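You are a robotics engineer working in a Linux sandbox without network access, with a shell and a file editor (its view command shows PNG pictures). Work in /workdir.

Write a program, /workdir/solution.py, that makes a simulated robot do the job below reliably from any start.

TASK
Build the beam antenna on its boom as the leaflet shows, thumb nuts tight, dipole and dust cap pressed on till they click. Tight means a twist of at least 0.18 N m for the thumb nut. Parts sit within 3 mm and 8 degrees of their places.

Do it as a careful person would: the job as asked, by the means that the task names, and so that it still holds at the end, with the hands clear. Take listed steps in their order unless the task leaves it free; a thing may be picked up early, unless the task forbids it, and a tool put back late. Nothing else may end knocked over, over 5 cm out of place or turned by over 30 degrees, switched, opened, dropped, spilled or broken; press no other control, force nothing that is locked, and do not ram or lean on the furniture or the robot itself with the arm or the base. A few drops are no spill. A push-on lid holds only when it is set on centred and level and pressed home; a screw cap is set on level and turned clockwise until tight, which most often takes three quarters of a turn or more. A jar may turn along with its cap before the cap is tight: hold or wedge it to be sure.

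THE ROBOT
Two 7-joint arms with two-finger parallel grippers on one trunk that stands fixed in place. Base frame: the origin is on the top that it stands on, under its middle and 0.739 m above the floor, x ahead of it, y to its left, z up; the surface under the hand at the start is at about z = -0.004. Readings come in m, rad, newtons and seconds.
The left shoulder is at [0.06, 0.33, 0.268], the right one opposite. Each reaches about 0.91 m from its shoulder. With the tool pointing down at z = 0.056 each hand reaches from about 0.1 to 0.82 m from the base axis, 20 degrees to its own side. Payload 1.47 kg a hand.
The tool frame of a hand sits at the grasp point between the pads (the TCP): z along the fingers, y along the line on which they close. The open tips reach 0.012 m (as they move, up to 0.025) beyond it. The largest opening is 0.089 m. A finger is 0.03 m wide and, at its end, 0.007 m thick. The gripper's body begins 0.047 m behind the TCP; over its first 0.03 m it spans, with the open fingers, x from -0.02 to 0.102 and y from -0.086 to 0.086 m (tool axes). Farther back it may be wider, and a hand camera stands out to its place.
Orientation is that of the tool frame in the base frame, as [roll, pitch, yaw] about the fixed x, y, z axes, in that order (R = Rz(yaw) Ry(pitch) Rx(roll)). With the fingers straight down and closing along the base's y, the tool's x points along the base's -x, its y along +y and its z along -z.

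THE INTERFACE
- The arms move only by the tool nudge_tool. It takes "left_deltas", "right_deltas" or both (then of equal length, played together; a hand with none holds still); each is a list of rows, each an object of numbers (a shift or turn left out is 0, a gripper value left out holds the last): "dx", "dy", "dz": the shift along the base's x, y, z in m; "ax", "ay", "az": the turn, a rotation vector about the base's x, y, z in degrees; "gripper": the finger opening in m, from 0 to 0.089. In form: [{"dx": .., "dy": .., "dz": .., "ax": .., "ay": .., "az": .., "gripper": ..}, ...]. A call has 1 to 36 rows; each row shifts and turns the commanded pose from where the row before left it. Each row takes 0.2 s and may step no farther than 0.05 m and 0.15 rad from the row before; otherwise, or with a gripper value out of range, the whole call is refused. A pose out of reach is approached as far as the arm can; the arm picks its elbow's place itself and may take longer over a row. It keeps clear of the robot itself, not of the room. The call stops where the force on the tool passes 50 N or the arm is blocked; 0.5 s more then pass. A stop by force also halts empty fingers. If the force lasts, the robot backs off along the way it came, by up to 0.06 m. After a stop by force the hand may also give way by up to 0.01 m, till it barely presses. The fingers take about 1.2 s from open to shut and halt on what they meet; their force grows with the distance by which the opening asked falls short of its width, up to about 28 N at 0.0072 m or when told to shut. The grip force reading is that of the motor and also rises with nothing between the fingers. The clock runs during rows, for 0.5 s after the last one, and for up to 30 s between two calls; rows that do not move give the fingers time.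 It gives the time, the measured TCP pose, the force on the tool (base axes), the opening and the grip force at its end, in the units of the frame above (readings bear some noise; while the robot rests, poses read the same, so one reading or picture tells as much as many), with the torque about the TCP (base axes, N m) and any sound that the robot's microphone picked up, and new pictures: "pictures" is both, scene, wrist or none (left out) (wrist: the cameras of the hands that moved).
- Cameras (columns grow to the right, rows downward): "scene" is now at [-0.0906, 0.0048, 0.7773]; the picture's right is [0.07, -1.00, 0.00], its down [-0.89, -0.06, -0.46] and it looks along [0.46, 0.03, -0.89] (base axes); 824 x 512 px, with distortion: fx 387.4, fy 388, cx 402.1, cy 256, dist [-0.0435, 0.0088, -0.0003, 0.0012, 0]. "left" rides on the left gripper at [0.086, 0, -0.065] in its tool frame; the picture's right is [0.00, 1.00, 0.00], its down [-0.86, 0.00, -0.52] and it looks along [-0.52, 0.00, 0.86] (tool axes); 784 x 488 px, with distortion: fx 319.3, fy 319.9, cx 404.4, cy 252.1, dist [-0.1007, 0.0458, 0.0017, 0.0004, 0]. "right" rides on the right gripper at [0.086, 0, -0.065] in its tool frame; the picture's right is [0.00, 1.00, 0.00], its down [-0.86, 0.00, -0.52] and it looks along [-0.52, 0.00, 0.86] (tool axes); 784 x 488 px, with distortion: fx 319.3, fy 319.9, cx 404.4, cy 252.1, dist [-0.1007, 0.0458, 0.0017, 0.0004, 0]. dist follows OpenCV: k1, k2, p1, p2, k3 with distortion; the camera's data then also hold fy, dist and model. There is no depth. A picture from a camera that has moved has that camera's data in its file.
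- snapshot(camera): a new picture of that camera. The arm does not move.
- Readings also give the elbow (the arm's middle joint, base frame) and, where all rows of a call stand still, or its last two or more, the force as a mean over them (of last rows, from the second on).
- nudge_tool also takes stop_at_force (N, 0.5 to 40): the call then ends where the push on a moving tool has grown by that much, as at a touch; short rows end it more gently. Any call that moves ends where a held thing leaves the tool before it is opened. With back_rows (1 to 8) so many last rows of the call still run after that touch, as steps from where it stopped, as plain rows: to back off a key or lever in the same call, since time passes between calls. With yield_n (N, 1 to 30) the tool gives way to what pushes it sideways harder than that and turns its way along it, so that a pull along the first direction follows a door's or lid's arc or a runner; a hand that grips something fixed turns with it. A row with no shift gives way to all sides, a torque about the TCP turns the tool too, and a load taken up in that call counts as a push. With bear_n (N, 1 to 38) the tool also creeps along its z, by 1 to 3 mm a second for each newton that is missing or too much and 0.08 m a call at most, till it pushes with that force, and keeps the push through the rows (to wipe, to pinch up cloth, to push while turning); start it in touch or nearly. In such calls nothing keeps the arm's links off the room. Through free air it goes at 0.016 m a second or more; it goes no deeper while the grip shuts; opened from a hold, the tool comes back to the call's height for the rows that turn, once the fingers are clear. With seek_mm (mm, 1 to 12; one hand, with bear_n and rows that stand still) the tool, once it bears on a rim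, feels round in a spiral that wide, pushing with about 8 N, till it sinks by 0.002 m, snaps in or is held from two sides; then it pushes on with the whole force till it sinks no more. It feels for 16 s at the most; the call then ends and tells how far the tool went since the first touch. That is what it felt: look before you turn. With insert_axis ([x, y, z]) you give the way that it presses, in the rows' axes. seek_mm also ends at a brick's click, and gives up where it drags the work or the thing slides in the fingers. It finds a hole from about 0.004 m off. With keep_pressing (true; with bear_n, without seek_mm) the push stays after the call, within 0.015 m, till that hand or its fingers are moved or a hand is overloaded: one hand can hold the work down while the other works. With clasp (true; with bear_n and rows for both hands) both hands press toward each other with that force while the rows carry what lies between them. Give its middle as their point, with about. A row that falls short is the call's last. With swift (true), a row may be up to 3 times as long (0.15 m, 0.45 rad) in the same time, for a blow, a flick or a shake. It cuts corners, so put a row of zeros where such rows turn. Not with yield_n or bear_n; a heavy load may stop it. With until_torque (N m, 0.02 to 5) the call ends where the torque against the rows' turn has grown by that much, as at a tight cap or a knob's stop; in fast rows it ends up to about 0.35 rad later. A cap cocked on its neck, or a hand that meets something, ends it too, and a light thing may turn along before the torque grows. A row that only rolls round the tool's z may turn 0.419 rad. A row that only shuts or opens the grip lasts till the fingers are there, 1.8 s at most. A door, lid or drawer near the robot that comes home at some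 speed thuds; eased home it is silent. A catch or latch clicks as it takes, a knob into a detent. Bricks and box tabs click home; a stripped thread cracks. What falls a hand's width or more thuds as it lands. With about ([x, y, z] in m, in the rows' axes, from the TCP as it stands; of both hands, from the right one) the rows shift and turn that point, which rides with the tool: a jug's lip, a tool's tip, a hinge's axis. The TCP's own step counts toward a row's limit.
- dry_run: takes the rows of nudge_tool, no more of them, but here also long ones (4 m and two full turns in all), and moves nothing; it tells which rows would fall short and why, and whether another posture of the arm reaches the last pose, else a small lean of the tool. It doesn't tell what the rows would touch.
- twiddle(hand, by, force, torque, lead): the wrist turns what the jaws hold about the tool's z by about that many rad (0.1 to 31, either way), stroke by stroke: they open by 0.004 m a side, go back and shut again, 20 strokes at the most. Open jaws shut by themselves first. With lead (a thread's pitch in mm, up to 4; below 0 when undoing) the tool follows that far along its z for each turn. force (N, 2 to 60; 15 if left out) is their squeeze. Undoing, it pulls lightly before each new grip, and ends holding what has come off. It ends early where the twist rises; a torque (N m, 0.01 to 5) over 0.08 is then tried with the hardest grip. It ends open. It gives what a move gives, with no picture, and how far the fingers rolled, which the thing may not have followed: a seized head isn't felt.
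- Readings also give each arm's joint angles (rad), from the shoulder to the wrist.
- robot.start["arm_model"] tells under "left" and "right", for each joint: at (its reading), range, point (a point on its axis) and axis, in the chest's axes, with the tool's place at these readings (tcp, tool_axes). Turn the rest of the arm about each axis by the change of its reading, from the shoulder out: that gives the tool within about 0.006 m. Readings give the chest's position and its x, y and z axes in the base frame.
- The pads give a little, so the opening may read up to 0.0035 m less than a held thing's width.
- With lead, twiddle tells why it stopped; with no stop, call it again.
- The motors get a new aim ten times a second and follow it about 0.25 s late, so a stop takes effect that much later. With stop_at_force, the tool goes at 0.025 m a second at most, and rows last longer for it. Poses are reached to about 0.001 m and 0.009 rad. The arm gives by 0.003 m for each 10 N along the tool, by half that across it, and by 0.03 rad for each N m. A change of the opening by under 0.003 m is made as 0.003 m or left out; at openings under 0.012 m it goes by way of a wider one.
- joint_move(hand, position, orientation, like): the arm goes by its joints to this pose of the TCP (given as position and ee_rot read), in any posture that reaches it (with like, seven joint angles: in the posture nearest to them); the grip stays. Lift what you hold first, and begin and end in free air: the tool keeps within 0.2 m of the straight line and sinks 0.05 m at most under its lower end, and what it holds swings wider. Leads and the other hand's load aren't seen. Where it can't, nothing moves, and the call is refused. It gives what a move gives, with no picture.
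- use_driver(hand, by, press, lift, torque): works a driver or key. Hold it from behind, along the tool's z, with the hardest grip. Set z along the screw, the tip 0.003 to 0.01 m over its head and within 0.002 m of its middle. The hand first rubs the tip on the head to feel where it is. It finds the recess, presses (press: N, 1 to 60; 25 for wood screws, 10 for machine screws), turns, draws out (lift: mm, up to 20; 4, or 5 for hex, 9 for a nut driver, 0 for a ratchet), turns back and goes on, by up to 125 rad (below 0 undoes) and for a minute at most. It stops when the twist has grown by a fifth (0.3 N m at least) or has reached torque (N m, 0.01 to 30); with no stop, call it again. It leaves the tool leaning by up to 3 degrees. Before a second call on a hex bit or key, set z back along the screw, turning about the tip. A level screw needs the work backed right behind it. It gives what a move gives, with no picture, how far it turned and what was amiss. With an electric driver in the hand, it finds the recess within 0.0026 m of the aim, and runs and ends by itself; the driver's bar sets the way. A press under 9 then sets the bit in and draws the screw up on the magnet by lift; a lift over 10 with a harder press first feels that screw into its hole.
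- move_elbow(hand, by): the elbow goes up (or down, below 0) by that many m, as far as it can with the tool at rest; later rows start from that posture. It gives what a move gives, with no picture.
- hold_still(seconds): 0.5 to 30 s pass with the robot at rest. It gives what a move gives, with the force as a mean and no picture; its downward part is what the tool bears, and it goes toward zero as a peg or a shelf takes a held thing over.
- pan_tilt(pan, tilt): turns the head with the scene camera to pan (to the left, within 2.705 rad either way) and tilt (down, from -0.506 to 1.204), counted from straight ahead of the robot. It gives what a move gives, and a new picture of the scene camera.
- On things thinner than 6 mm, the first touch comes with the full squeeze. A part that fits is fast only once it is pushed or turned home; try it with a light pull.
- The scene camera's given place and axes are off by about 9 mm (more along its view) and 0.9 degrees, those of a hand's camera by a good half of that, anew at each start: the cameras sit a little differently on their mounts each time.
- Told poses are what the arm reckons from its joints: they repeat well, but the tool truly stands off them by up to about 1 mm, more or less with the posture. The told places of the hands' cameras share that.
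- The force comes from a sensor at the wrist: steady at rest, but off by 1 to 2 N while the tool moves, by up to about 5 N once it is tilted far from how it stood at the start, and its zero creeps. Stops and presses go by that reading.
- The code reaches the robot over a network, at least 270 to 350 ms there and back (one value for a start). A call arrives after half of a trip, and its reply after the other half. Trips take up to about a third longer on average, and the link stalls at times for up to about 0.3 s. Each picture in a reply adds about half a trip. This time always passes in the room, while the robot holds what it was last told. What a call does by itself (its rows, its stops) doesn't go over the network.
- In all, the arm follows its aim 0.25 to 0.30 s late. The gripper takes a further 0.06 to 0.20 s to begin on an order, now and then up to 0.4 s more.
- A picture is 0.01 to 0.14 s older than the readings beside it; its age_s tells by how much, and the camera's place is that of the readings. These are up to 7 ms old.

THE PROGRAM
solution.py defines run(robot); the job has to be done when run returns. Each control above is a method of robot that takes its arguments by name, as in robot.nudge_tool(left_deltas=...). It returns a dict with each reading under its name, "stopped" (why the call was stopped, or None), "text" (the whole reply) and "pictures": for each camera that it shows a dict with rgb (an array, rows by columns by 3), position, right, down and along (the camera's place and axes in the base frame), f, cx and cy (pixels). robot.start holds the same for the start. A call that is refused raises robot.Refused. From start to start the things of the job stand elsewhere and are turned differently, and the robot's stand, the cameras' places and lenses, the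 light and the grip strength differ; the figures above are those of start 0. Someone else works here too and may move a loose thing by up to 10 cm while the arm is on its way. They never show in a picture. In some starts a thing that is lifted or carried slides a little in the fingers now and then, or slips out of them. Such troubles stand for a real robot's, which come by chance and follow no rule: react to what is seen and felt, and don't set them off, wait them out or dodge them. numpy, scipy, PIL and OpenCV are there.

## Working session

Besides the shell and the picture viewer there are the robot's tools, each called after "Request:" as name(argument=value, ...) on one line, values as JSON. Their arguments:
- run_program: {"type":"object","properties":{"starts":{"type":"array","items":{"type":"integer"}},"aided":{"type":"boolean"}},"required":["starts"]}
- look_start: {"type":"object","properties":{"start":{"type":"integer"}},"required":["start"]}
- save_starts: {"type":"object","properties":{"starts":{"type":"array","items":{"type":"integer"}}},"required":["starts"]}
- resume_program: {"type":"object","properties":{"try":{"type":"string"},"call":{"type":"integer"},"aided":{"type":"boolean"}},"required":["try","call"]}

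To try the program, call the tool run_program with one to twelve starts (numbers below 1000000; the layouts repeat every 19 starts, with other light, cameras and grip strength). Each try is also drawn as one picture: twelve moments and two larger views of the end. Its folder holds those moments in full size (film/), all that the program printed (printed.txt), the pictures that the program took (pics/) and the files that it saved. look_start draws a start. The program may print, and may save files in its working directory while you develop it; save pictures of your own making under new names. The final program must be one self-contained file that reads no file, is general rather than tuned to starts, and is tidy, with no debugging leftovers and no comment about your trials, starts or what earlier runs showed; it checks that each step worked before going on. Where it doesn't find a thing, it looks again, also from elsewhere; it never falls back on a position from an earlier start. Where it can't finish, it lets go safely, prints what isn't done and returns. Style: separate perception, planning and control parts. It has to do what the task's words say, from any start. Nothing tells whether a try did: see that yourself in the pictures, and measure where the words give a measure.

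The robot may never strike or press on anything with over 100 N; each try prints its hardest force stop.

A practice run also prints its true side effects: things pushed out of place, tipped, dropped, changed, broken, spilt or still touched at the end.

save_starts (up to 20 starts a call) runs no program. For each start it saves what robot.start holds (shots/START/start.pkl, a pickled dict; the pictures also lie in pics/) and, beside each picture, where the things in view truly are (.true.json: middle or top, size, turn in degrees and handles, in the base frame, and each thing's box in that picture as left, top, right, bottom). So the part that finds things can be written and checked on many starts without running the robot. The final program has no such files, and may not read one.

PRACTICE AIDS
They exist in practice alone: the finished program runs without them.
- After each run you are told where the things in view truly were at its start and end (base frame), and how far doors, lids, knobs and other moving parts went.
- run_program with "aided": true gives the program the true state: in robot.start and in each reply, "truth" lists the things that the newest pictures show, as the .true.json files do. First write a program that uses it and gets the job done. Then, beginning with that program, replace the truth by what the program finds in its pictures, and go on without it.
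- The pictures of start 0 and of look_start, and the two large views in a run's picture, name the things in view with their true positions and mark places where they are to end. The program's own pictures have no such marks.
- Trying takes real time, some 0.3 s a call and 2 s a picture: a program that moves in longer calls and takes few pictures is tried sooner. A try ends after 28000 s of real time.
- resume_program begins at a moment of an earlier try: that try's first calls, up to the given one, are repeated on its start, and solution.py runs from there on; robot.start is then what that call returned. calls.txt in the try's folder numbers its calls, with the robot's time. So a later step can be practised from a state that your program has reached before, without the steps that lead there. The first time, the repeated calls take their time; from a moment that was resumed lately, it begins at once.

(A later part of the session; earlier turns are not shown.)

```bash
cd /workdir && wc -l src/*.py && cat src/h_job.py
```

```text
    96 src/a_head.py
   222 src/b_shapes.py
    40 src/b_skinds.py
   199 src/c_view.py
   190 src/d_find.py
    35 src/d_scene.py
   115 src/e_arm.py
   503 src/f_plan.py
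    41 src/f_seats.py
   209 src/g_control.py
   667 src/h_job.py
  2317 total


# ======================================================================
# The job
# ======================================================================

class Scout:
    """Takes the cameras where they are needed, and keeps the bench's record."""

    def __init__(self, link, hands):
        self.link, self.hands = link, hands
        self.bench = None
        self.head_mount = np.eye(4)

    def head_view(self, picture):
        view = View(picture, self.head_mount)
        for hand in self.hands:
            view.cover(*hand.balls())
        return view

    def head_views(self):
        for pan in (0, -0.5, 0.5):
            self.link.call("pan_tilt", pan=pan, tilt=1.08)
            self.link.call("hold_still", seconds=0.5)
            yield self.head_view(self.link.picture("scene"))

    def set_up(self):
        """Finds the boom and the furniture, measures the hand cameras' mounts, and surveys the bench."""
        for view in itertools.chain([self.head_view(self.link.readings["pictures"]["scene"])], self.head_views()):
            boom = find_boom(view)
            if boom is not None:
                break
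        else:
            raise Trouble("the boom was not found")
        self.bench = Bench(levelled(boom), [hand.arm.shoulder for hand in self.hands])
        self._find_furniture(view)
        for hand in self.hands:
            hand.bench = self.bench
        for hand in self.hands:
            hand.other.park()
            self._calibrate(hand)
            self.bench.frame = self.bench.boom = hand.boom
            level_on_boom(view, hand.boom)
            self._find_furniture(view)
            self.sweep(hand)
        self.head_mount = inverse(view.told) @ view.pose

    def _find_furniture(self, view):
        boom = self.bench.boom
        self.bench.leaflet = find_flat(view, LEAFLET, boom @ pose([-0.02, 0.24, 0]), (0.15, 0.15))
        self.bench.board = find_flat(view, BOARD, boom @ pose([0.33, 0.02, 0]), (0.12, 0.12))

    def _calibrate(self, hand):
        target = apply(self.bench.boom, 0.05 * Z)
        outward = heading(target - hand.arm.shoulder)
        views, tools = [], []
        for around, lean, distance in ((-135, 10, 0.24), (-60, 0, 0.22), (0, 25, 0.26), (60, 5, 0.2), (135, 15, 0.24),
                                       (90, 20, 0.3), (30, 10, 0.3), (-30, 10, 0.3), (-90, 20, 0.3)):
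            postures = hand.planner().looks_from(target, hand.camera, outward + around * DEG, lean * DEG, distance)
            with contextlib.suppress(Trouble):
                hand.travel(postures)
                views.append(hand.view())
                tools.append(hand.pose)
            if len(views) >= 5:
                guess, _ = max((scan(view, BOOM, self.bench.boom, (0.03, 0.03), 3 * MM, 3 * DEG, DEG)
                                for view in views[-5:]), key=lambda found: found[1])
                hand.mount, hand.boom = calibrate(views, tools, hand.opening, guess)
                if support(views, BOOM, hand.boom) > 0.55:
                    return
        raise Trouble(f"the {hand.side} camera does not show the boom clearly")

    def look(self, hand, postures):
        hand.travel(postures)
        top = TopView(hand.view(), self.bench)
        self.bench.note(top)
        return top

    def sweep(self, hand, targets=((0.08, -0.14), (0.12, 0.12), (0.4, 0.14), (0.4, -0.12))):
        """Looks over the hand's own half of the bench."""
        side = -np.sign(hand.arm.shoulder[1])
        for x, y in targets:
            with contextlib.suppress(Trouble):
                self.look(hand, hand.planner().overviews(apply(self.bench.frame, [side * x, y, 0]), hand.camera))

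    def ready(self, hand):
        hand.other.park()
        if hand.kind is None and hand.opening < WIDE_OPEN - 4 * MM:
            hand.grip(WIDE_OPEN)

    def _searches(self):
        """Looks ever farther afield."""
        yield
        for view in self.head_views():
            self.bench.note(TopView(view, self.bench))
            yield
        for targets in (((0.05, -0.12), (0.25, 0), (0.05, 0.1)), ((0.42, 0.22), (0.45, -0.05), (0.45, -0.3), (0.15, -0.3))):
            for hand in self.hands:
                self.ready(hand)
                self.sweep(hand, targets)
                yield

    def locate(self, kind):
        """Finds a loose part; gives the hand that is near it, its pose and that hand's views of it."""
        empty = []
        for round_, _ in enumerate(self._searches()):
            for _ in range(4):
                likely = [s for s in self.bench.loose if s.kind is kind and s.votes > 0.8 - 0.11 * round_
                          and not any(s.is_at(kind, place) for place in empty)]
                if not likely:
                    break
                spot = max(likely, key=lambda s: s.votes).place
                hand = min(self.hands, key=lambda h: length(h.arm.shoulder - spot[:3, 3]))
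                found = self.examine(hand, kind, spot)
                if found:
                    self._note_rack(spot, found[1])
                    return hand, *found
                self.bench.loose = [s for s in self.bench.loose if not s.is_at(kind, spot)]
                empty.append(spot)
        raise Trouble(f"no loose {kind.name} was found")

    def _note_rack(self, spot, views):
        around = self.bench.frame @ pose([-0.35, 0, 0], turn(10 * DEG * Z))
        if length(spot[:3, 3] - around[:3, 3]) < 0.3:
            rack, merit = find_rack(views, around)
            if merit > 0.28:
                self.bench.rack = rack

    def examine(self, hand, kind, spot):
        """The pose of the part near a spot, seen from two sides, and those views; None if there is none."""
        self.ready(hand)
        distances = (0.23, 0.28) if kind.long else (0.17, 0.21, 0.26)
        eyes, seen = [], []
        for _ in range(6):
            postures = hand.planner().looks(spot[:3, 3], 0.025, hand.camera, distances, eyes)
            if not postures or len(eyes) > len(seen) + 1:
                break
            top = self.look(hand, postures)
            eyes.append(top.view.eye)
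            near = [(length(place[:2, 3] - spot[:2, 3]), suits, place) for place, suits in top.spots(kind)]
            far, _, place = min(near, key=lambda n: n[0] - 0.1 * n[1], default=(np.inf, 0, None))
            if far > 0.15:
                continue
            if far > (0.06 if kind.long else 0.025):
                eyes, seen = eyes[-1:] if far < 0.06 else [], []
            spot = place
            if far < 0.06:
                seen.append((top.view, spot[:3, 3]))
            if len(seen) > 1:
                views, points = zip(*seen[-2:])
                middle = meeting_point(views, points, spot[:3, 3])
                place, merit = identify(views, kind, pose(middle, spot[:3, :3]), self.bench)
                least = min(support([view], kind.shape, place) for view in views)
                if merit > max(0.75 - 0.06 * len(seen), 0.48) and least > 0.3:
                    return place, list(views)
        return None

    def look_again(self, hand, kind, place, views):
        """The part's pose with one more view, which must not show that it has gone from where it lay."""
        views.append(hand.view(length(place[:3, 3] - (hand.pose @ hand.camera)[:3, 3])))
        if len(edge_votes(views[-1:], kind.shape, place)) < 25:
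            return place
        if best_fit(views[-1:], kind.shape, [place], leeway(1, 1.5), (7, 5, 3, 2))[1] > 0.28:
            return refine(views, kind.shape, place)
        if hand.other.kind:
            return place
        self.bench.note(TopView(views[-1], self.bench))
        raise Trouble(f"the {kind.name} has been moved")

    def _boom_view(self, hand, view, mask_built):
        parts = [(seat.kind, hand.boom @ seat.place) for seat in self.bench.built if mask_built]
        for kind, place in parts + ([(hand.kind, hand.part)] if hand.kind else []):
            view.blocked |= view.silhouette(kind.shape.pieces, place, 4)
        return view

    def boom_in(self, hand, view, seat):
        """The boom as this close view has it; None if it is no longer where it was."""
        boom, merit = follow_boom([self._boom_view(hand, view, True)], hand.boom, 0)
        shift = step_between(hand.boom @ seat.place, boom @ seat.place)[:3]
        return boom if merit > 0.35 and length(shift) < 2.5 * MM else None

    def find_boom_again(self, hand):
        views = []
        for _ in range(4):
            eyes = [view.eye for view in views]
            hand.travel(hand.planner().looks(apply(hand.boom, 0.13 * Z), 0.01, hand.camera, (0.24, 0.3), eyes))
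            views.append(self._boom_view(hand, hand.view(), False))
            boom, merit = follow_boom(views[-3:], hand.boom, 0.12)
            if len(views) > 1 and merit > 0.4:
                hand.other.boom = boom @ inverse(hand.boom) @ hand.other.boom
                hand.boom = self.bench.boom = boom
                return
        raise Trouble("the boom was not found again")

    def on_seat(self, hand, seat):
        """How far above its seat the part stands, seen from where the hand is; None if it does not show there."""
        place = hand.boom @ seat.place
        guesses = [shifted(place, height * Z) for height in np.arange(0, seat.rest + 3 * MM, 2 * MM)]
        found, merit = best_fit([hand.view()], seat.kind.shape, guesses, leeway((0.2, 0.2, 2), (0.3, 0.3, 2)), (6, 4, 3, 2, 2))
        return found[2, 3] - place[2, 3] if merit > 0.3 else None

    def near_seat(self, hand, seat):
        """The pose of a part on or near its seat, seen from two sides, and those views; None if there is none."""
        self.ready(hand)
        place, views = hand.boom @ seat.place, []
        for _ in range(2):
            target = place[:3, 3] + 0.01 * Z
            hand.travel(hand.planner().looks(target, 0, hand.camera, (0.2, 0.25), [view.eye for view in views]))
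            views.append(hand.view())
        guesses = [place @ pose(height * Z, turn(angle * DEG * Z))
                   for height in np.arange(0, seat.entry + MM, 4 * MM) for angle in (0, -6, 6, -15, 15)]
        found, merit = best_fit(views, seat.kind.shape, guesses, leeway((1, 1, 3), 4), (7, 5, 3, 2, 2))
        return (found, views) if merit > 0.3 else None


class Handler:
    """Picks parts up, passes them from hand to hand and lays them down."""

    def __init__(self, scout):
        self.scout, self.bench = scout, scout.bench

    def fetch(self, kind):
        """Finds such a part and picks it up with the hand that gets at it best; gives that hand."""
        hand, place, views = self.scout.locate(kind)
        self.bench.forget(kind, place)
        cost, _ = self._plan(hand, kind, place)
        other_cost = self._plan(hand.other, kind, place, hand.balls(hand.parked()))[0] if cost > 2.5 else np.inf
        if min(cost, other_cost) == np.inf or len(self.bench.failed_grips) > 2:
            if any(self._shove(one, kind, place, on_top) for on_top in (False, True) for one in (hand, hand.other)):
                raise Trouble(f"the {kind.name} had to be slid into the open")
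            self.bench.doubt_around(place)
        elif other_cost < cost - 1:
            hand = hand.other
            place, views = self.scout.examine(hand, kind, place) or (place, views)
        self.pick(hand, kind, place, views)
        return hand

    def _plan_shove(self, hand, kind, place, on_top):
        """A shift after which the hand can grip the part, the tool's pose before it and the posture to start from."""
        parked, room = hand.other.balls(hand.other.parked()), 0.5 * MM
        planner = hand.planner(0, parked)
        for shift in free_slides(kind, place, self.bench):
            if self._plan(hand, kind, shifted(place, shift), parked)[1] is None:
                continue
            tools, costs = shoving_poses(kind, place, unit(shift), on_top)
            for _, i, posture in planner.ranked(tools, costs, room)[:40]:
                back = -0.06 * tools[i][:3, 2]
                start, end = planner.backed_off(posture, back, room), planner.backed_off(posture, shift, room)
                if start is not None and end is not None and planner.backed_off(end, back, room) is not None:
                    return shift, tools[i], start
        return None

    def _shove(self, hand, kind, place, on_top):
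        """Slides a hemmed-in part along with the shut fingers, from behind or by its top; gives whether there is a way."""
        plan = self._plan_shove(hand, kind, place, on_top)
        if plan is None:
            return False
        shift, tool, start = plan
        self.bench.expect(kind, place)
        hand.other.park()
        hand.grip(0)
        hand.travel([start])
        hand.approach(tool)
        if on_top:
            hand.touch_down(6 * MM)
        hand.shift(shift, 4 * MM, stop_at_force=5)
        self.bench.forget(kind, place)
        self.bench.expect(kind, shifted(place, -hand.offset(tool)[0]))
        self.bench.failed_grips = []
        hand.shift(-0.06 * tool[:3, 2], 5 * MM, stop_at_force=8)
        return True

    @staticmethod
    def _plan(hand, kind, place, other_balls=None):
        """The cost of the best grip; and that grip, the opening before it and the posture to start from, or None."""
        options, found = grips(kind, -place[2, :3]), []
        for (spare, extra), width in itertools.product(((16, 0), (10, 1)), {grip.width for grip in options}):
            some = [grip for grip in options if grip.width == width]
            planner = hand.planner(width + spare * MM, other_balls)
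            costs = [grip.cost + extra + hand.bench.distrust(place @ grip.tool) for grip in some]
            ranked = planner.ranked([place @ grip.tool for grip in some], costs, 1.2 * MM)
            found += [(cost, some[i], width + spare * MM, posture, planner) for cost, i, posture in ranked[:20]]
        for cost, grip, opening, posture, planner in sorted(found, key=lambda f: f[0]):
            start = planner.backed_off(posture, -0.05 * (place @ grip.tool)[:3, 2], 1.2 * MM)
            if start is not None:
                return cost, (grip, opening, start)
        return np.inf, None

    def pick(self, hand, kind, place, views):
        self.bench.forget(kind, place)
        try:
            _, plan = self._plan(hand, kind, place)
            if plan is None:
                raise Trouble(f"no grip on the {kind.name} is in reach")
            above = self._take(hand, kind, place, views, *plan)
        except Trouble:
            self.bench.expect(kind, place)
            raise
        hand.shift(4 * MM * Z)
        aside = hand.planner().sidestep(hand.offset(above)[0])
        if aside.any():
< truncated lines 314-365 >
...om, toward))
        alone = taker.planner(opening, giver.balls(giver.parked()))
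        taker_costs = {i: cost for cost, i, _ in reversed(alone.ranked(taking, costs, 0.02))}
        both = [(cost + taker_costs[i] - costs[i], i, posture)
                for cost, i, posture in giver.planner().ranked(giving, costs, 0.02) if i in taker_costs]
        for _, i, posture in sorted(both, key=lambda b: b[0])[:40]:
            planner = taker.planner(opening, giver.balls(posture, with_fingers=False))
            for _, _, there in planner.ranked([taking[i]], [0], 0.02):
                start = planner.backed_off(there, -0.06 * taking[i][:3, 2], 0.02)
                if start is not None:
                    return posture, chosen[i], opening, start
        raise Trouble("the hands cannot meet")

    def pass_on(self, giver):
        """Lets the other hand take the part from another side; gives that hand."""
        taker = giver.other
        taker.park()
        posture, *plan = self._plan_meeting(giver)
        giver.travel([posture])
        self.inspect(giver)
        self._take(taker, giver.kind, giver.part, [], *plan)
        giver.release(giver.width + 14 * MM)
        giver.shift(giver.pose[:3, :3] @ [0.02, 0, -0.06], 0.01)
        giver.park()
        self.inspect(taker)
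        return taker

    def put_down(self, hand):
        """Lays the held part on a free spot of the bench, as nearly upright as the grip allows."""
        kind, opening = hand.kind, hand.width + 10 * MM
        options = laying_poses(kind, hand.held, opening, self.bench, hand.arm.shoulder * [1, 0.4, 0] + 0.2 * X)
        planner = hand.planner(opening)
        tools = [place @ inverse(hand.held) for place, _ in options]
        for _, i, posture in planner.ranked(tools, [cost for _, cost in options], 3 * MM)[:40] if options else ():
            start = planner.backed_off(posture, 0.05 * Z, 3 * MM)
            if start is not None:
                break
        else:
            raise Trouble(f"there is no place to lay the {kind.name} down")
        hand.travel([start])
        hand.move(shifted(tools[i], 6 * MM * Z), 3 * MM, stop_at_force=4)
        hand.move(shifted(tools[i], -8 * MM * Z), MM, stop_at_force=3)
        hand.release(opening)
        hand.shift(-0.02 * tools[i][:3, 2] + 0.03 * Z, 0.01)
        self.bench.expect(kind, options[i][0])


class Fitter:
    """Sets held parts on the boom and makes them fast."""

    def __init__(self, scout, handler):
        self.scout, self.handler, self.link = scout, handler, scout.link

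    @staticmethod
    def _stances(hand, tools, opening, rise):
        """Ranked postures from which the tool can go straight down to one of the poses."""
        planner = hand.planner(opening)
        ranked = planner.ranked(tools, np.zeros(len(tools)), -0.5 * MM)[:6]
        starts = [planner.backed_off(posture, rise * Z, -MM) for _, _, posture in ranked]
        return [start for start in starts if start is not None]

    def stances(self, hand, seat):
        """Postures from which the part, as it is held, can be lowered onto its seat."""
        tools = [shifted(hand.boom @ place @ inverse(hand.held), seat.rest * Z) for place in seat.kind.alikes(seat.place)]
        return self._stances(hand, tools, hand.width + 4 * MM, seat.entry - seat.rest + 0.03)

    def _present(self, hand, seat, stances):
        """Brings the held part just short of its mate; gives the seat's height."""
        hand.travel(stances)
        place = min(seat.kind.alikes(seat.place), key=lambda p: length(step_between(hand.boom @ p, hand.part)[3:]))
        hand.approach(shifted(hand.boom @ place @ inverse(hand.held), (seat.entry + 16 * MM) * Z))
        seen = self.scout.boom_in(hand, self.handler.inspect(hand, 0.15), seat)
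        if seen is None:
            hand.shift(0.04 * Z)
            self.scout.find_boom_again(hand)
            raise Trouble("the boom has been moved")
        goal = stepped(hand.boom, step_between(hand.boom, seen) / 2) @ place
        hand.approach(shifted(goal @ inverse(hand.held), (seat.entry + 4 * MM) * Z))
        return goal[2, 3]

    @staticmethod
    def _dab(hand, free, floor):
        """Goes down until the part bears or is at the floor's height; gives the push and the way gone."""
        push, sunk = np.zeros(3), 0
        while push[2] < 3.5 and hand.part[2, 3] > floor:
            push, sunk = hand.feel(-2 * MM * Z) - free, sunk + 2 * MM
            if hand.has_lost_part() or sunk > 0.03:
                raise Trouble(f"the {hand.kind.name} does not go down")
        return push, sunk

    def _find_hole(self, hand, seat, height, free):
        """Dabs the part on its mate, here and there, until it sinks in; gives the push on it."""
        start, aim = hand.pose, np.zeros(2)
        search = HoleSearch(hand.part[:3, 3] - (start @ hand.camera)[:3, 3])
        outward = unit((start[:3, 3] - hand.arm.shoulder) * [1, 1, 0])
        inside = floor = height + seat.entry - 4.5 * MM
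        if seat.kind is NUTS:
            aside = np.round(5 * start[:3, 1]) * MM
            hand.shift(aside)
            _, sunk = self._dab(hand, free, floor)
            inside, floor = hand.part[2, 3] - 1.3 * MM, hand.part[2, 3] - 4 * MM
            hand.nudge(hand.rows(sunk * Z, step=3 * MM) + hand.rows(-aside) + [{}] * 2)
        for _ in range(20):
            push, sunk = self._dab(hand, free, floor)
            if hand.part[2, 3] <= inside:
                return push
            search.missed(aim, hand.pose[:2, 3] - start[:2, 3], push + 0.3 * push[2] * outward)
            before, aim = aim, search.next_aim()
            hand.nudge(hand.rows(sunk * Z, step=3 * MM) + [{}] + hand.rows(np.r_[aim - before, 0]) + [{}] * 2)
            if (hand.read("mean force") - free)[2] < -4:
                return self._dab(hand, free, floor)[0]
        raise Trouble(f"the {seat.name} does not find its mate")

    def set_on(self, hand, seat, stances):
        """Lowers the held part onto its mate until it bears, and lets go; a push fit is first pressed in the grip."""
        height = self._present(hand, seat, stances)
        free = hand.feel()
        self.link.sounds = ""
        push = self._find_hole(hand, seat, height, free)
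        if seat.kind is not NUTS:
            push = self._lower(hand, free, push, height + seat.deepest)
            if hand.part[2, 3] > height + seat.rest + 4 * MM:
                raise Trouble(f"the {seat.name} does not go down")
        if seat.kind in PUSH_FITS:
            push = self._press(hand, free, push, 36 if seat.kind.long else 26, hand.pose[2, 3] - 2 * MM)
        self._relax(hand, free, push)
        hand.release(hand.width + 12 * MM)

    @staticmethod
    def _lower(hand, free, push, floor):
        """Lets the part down along its mate until it bears or is at the floor's height; gives the push on it."""
        hand.ease(free, push)
        if hand.part[2, 3] > floor + 8 * MM:
            hand.shift((floor + 4 * MM - hand.part[2, 3]) * Z, 2 * MM, stop_at_force=6)
        push = hand.ease(free, hand.feel() - free)
        for _ in range(12):
            if push[2] > 3 or hand.part[2, 3] < floor:
                break
            step = MM if hand.part[2, 3] < floor + MM else 2 * MM
            push = hand.ease(free, hand.feel(-step * Z) - free, 3)
        return push

    def clicked(self):
        """Whether the part has been heard to go home more often than to come off."""
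        heard = self.link.sounds.count
        return heard("snap") + heard("click") > heard("pop")

    def _press(self, hand, free, push, most, floor):
        """Presses harder and harder until there is a click, the push is at its most or the tool at the floor."""
        for _ in range(25):
            if self.clicked() or push[2] > most or hand.pose[2, 3] < floor:
                break
            push = hand.feel(-2 * MM * Z) - free
            push = hand.ease(free, push, 3.5 + 0.1 * push[2])
        return push

    @staticmethod
    def _relax(hand, free, push):
        for _ in range(14):
            if push[2] < 4:
                break
            push = hand.ease(free, hand.feel((2 if push[2] > 8 else 1) * MM * Z) - free, 4)

    def _go_over(self, hand, seat, tips, opening, rise):
        """Sets the empty hand upright over a seat, with the finger tips this far above the part's place."""
        reach = tip_reach(min(opening, 0.03)) + tips
        now = hand.pose
        upright = pose(apply(hand.boom @ seat.place, reach * Z), align(now[:3, 2], -Z) @ now[:3, :3])
        shift, twist = hand.offset(upright)
        if length(shift[:2]) > 5 * MM or length(twist) > 5 * DEG or abs(hand.opening - opening) > 5 * MM:
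            hand.shift(-0.04 * now[:3, 2], 0.01)
            hand.grip(opening)
            tools = [pose(upright[:3, 3], downward(azimuth * DEG)) for azimuth in range(0, 360, 30)]
            hand.travel(self._stances(hand, tools, opening, rise))
            upright = pose(upright[:3, 3], levelled(hand.pose)[:3, :3])
        if length(hand.offset(upright)[0]) > 3 * MM:
            hand.approach(upright)
        hand.settle(upright)

    def press_home(self, hand, seat):
        """Presses on the part's top with the shut fingers until it clicks."""
        top = seat.kind.shape.corners[:, 2].max()
        self._go_over(hand, seat, top + seat.rest + 5 * MM, 0, 0.02)
        free = hand.feel()
        push = self._press(hand, free, np.zeros(3), 42, hand.pose[2, 3] - seat.rest - 9 * MM)
        self._relax(hand, free, push)
        hand.shift(0.01 * Z)
        hand.grip(0.05)

    def screw_down(self, hand, seat):
        """Turns a nut down its stud until the twist is well over what counts as tight."""
        torque = 0.26
        for _ in range(7):
            height = self.scout.on_seat(hand, seat)
            if height is None:
                raise Trouble(f"the {seat.name} does not show on its stud")
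            self._go_over(hand, seat, max(height, 0) + NUTS.tips + MM, 38 * MM, 0.03)
            stopped = self.link.call("twiddle", hand=hand.side, by=31, force=15, torque=torque, lead=1.0)["stopped"]
            if stopped and "torque asked" in stopped:
                return
            if stopped:
                torque = max(torque - 0.02, 0.21)
        raise Trouble(f"the {seat.name} does not get tight")

    def fasten(self, hand, seat):
        if seat.kind is NUTS:
            self.screw_down(hand, seat)
        elif seat.kind in PUSH_FITS and not self.clicked():
            self.press_home(hand, seat)
        hand.shift(-0.045 * hand.pose[:3, 2], 0.01)
        if seat.kind in PUSH_FITS and not self.clicked():
            raise Trouble(f"the {seat.name} did not click")


class Job:
    """Goes through the leaflet's steps, and tries each again where something has gone wrong."""

    def __init__(self, robot):
        self.link = Link(robot)
        self.hands = left, right = Hand(self.link, "left"), Hand(self.link, "right")
        left.other, right.other = right, left
        self.scout = Scout(self.link, self.hands)
        self.handler = self.fitter = None

    def set_up(self):
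        self.scout.set_up()
        self.handler = Handler(self.scout)
        self.fitter = Fitter(self.scout, self.handler)

    def _holder(self):
        return next((hand for hand in self.hands if hand.kind), None)

    def _hold_ready(self, seat):
        """Gets the part into a hand that can set it on its seat; gives that hand and its postures for it."""
        for _ in range(6):
            hand = self._holder() or self.handler.fetch(seat.kind)
            while hand.holds_by_end() or hand.holds_from_below():
                hand = self.handler.pass_on(hand)
            stances = hand.holds_well() and self.fitter.stances(hand, seat)
            if stances:
                return hand, stances
            self.handler.put_down(hand)
        raise Trouble(f"the {seat.kind.name} cannot be turned upright")

    def _sits(self, hand, seat, slack):
        """Whether the part stands at most so far over its seat. One that sits askew is picked up again."""
        height = self.scout.on_seat(hand, seat)
        if height is not None and height < slack:
            return True
        found = self.scout.near_seat(hand, seat)
        if found is None:
            return False
        off = step_between(hand.boom @ seat.place, found[0])
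        if off[2] < slack and length(off[3:5 if seat.kind.spins == 0 else 6]) < 7 * DEG:
            return True
        if seat.kind is not NUTS:
            self.handler.pick(hand, seat.kind, *found)
        return False

    def build(self, seat):
        setter, mishaps, troubles = None, 0, []
        for attempt in range(16):
            for hand in self.hands:
                hand.setbacks = attempt
            try:
                if mishaps >= 2 and self._holder():
                    setter, mishaps = None, 0
                    self.handler.put_down(self._holder())
                if setter is None or self._holder() or not self._sits(setter, seat, seat.entry + 2 * MM):
                    setter, stances = self._hold_ready(seat)
                    self.fitter.set_on(setter, seat, stances)
                self.fitter.fasten(setter, seat)
                if self._sits(setter, seat, 2.5 * MM):
                    self.scout.bench.built.append(seat)
                    return
            except Trouble as trouble:
                self._recover()
                troubles.append(str(trouble))
                if troubles.count(troubles[-1]) > 4:
                    raise
                print(f"{trouble}; trying again")
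                mishaps = mishaps + 1 if self._holder() else 0
        raise Trouble(f"the {seat.name} could not be fitted")

    def _recover(self):
        """Notes where a lost part may have fallen, and takes the hands off whatever they are near."""
        self.link.call("hold_still", seconds=1)
        for hand in self.hands:
            if hand.has_lost_part():
                self.scout.bench.expect(hand.kind, pose([*hand.part[:2, 3], self.scout.bench.level + 0.01]))
                hand.release(hand.width + 8 * MM)
            hand.shift(hand.planner().retreat(), 4 * MM, stop_at_force=8)

    def finish(self):
        """Lays down what is still held, and takes the hands away from the work."""
        for hand in self.hands:
            with contextlib.suppress(Trouble):
                if hand.kind:
                    self.handler.put_down(hand)
            with contextlib.suppress(Trouble):
                hand.park()


def run(robot):
    job = Job(robot)
    left_to_do = list(SEATS)
    try:
        job.set_up()
        for seat in SEATS:
            job.build(seat)
            left_to_do.remove(seat)
    except Trouble as trouble:
        print(f"Stopped: {trouble}.")
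    if job.scout.bench:
        job.finish()
    print("Not done: " + ", ".join(seat.name for seat in left_to_do) if left_to_do else "The antenna is built.")
```

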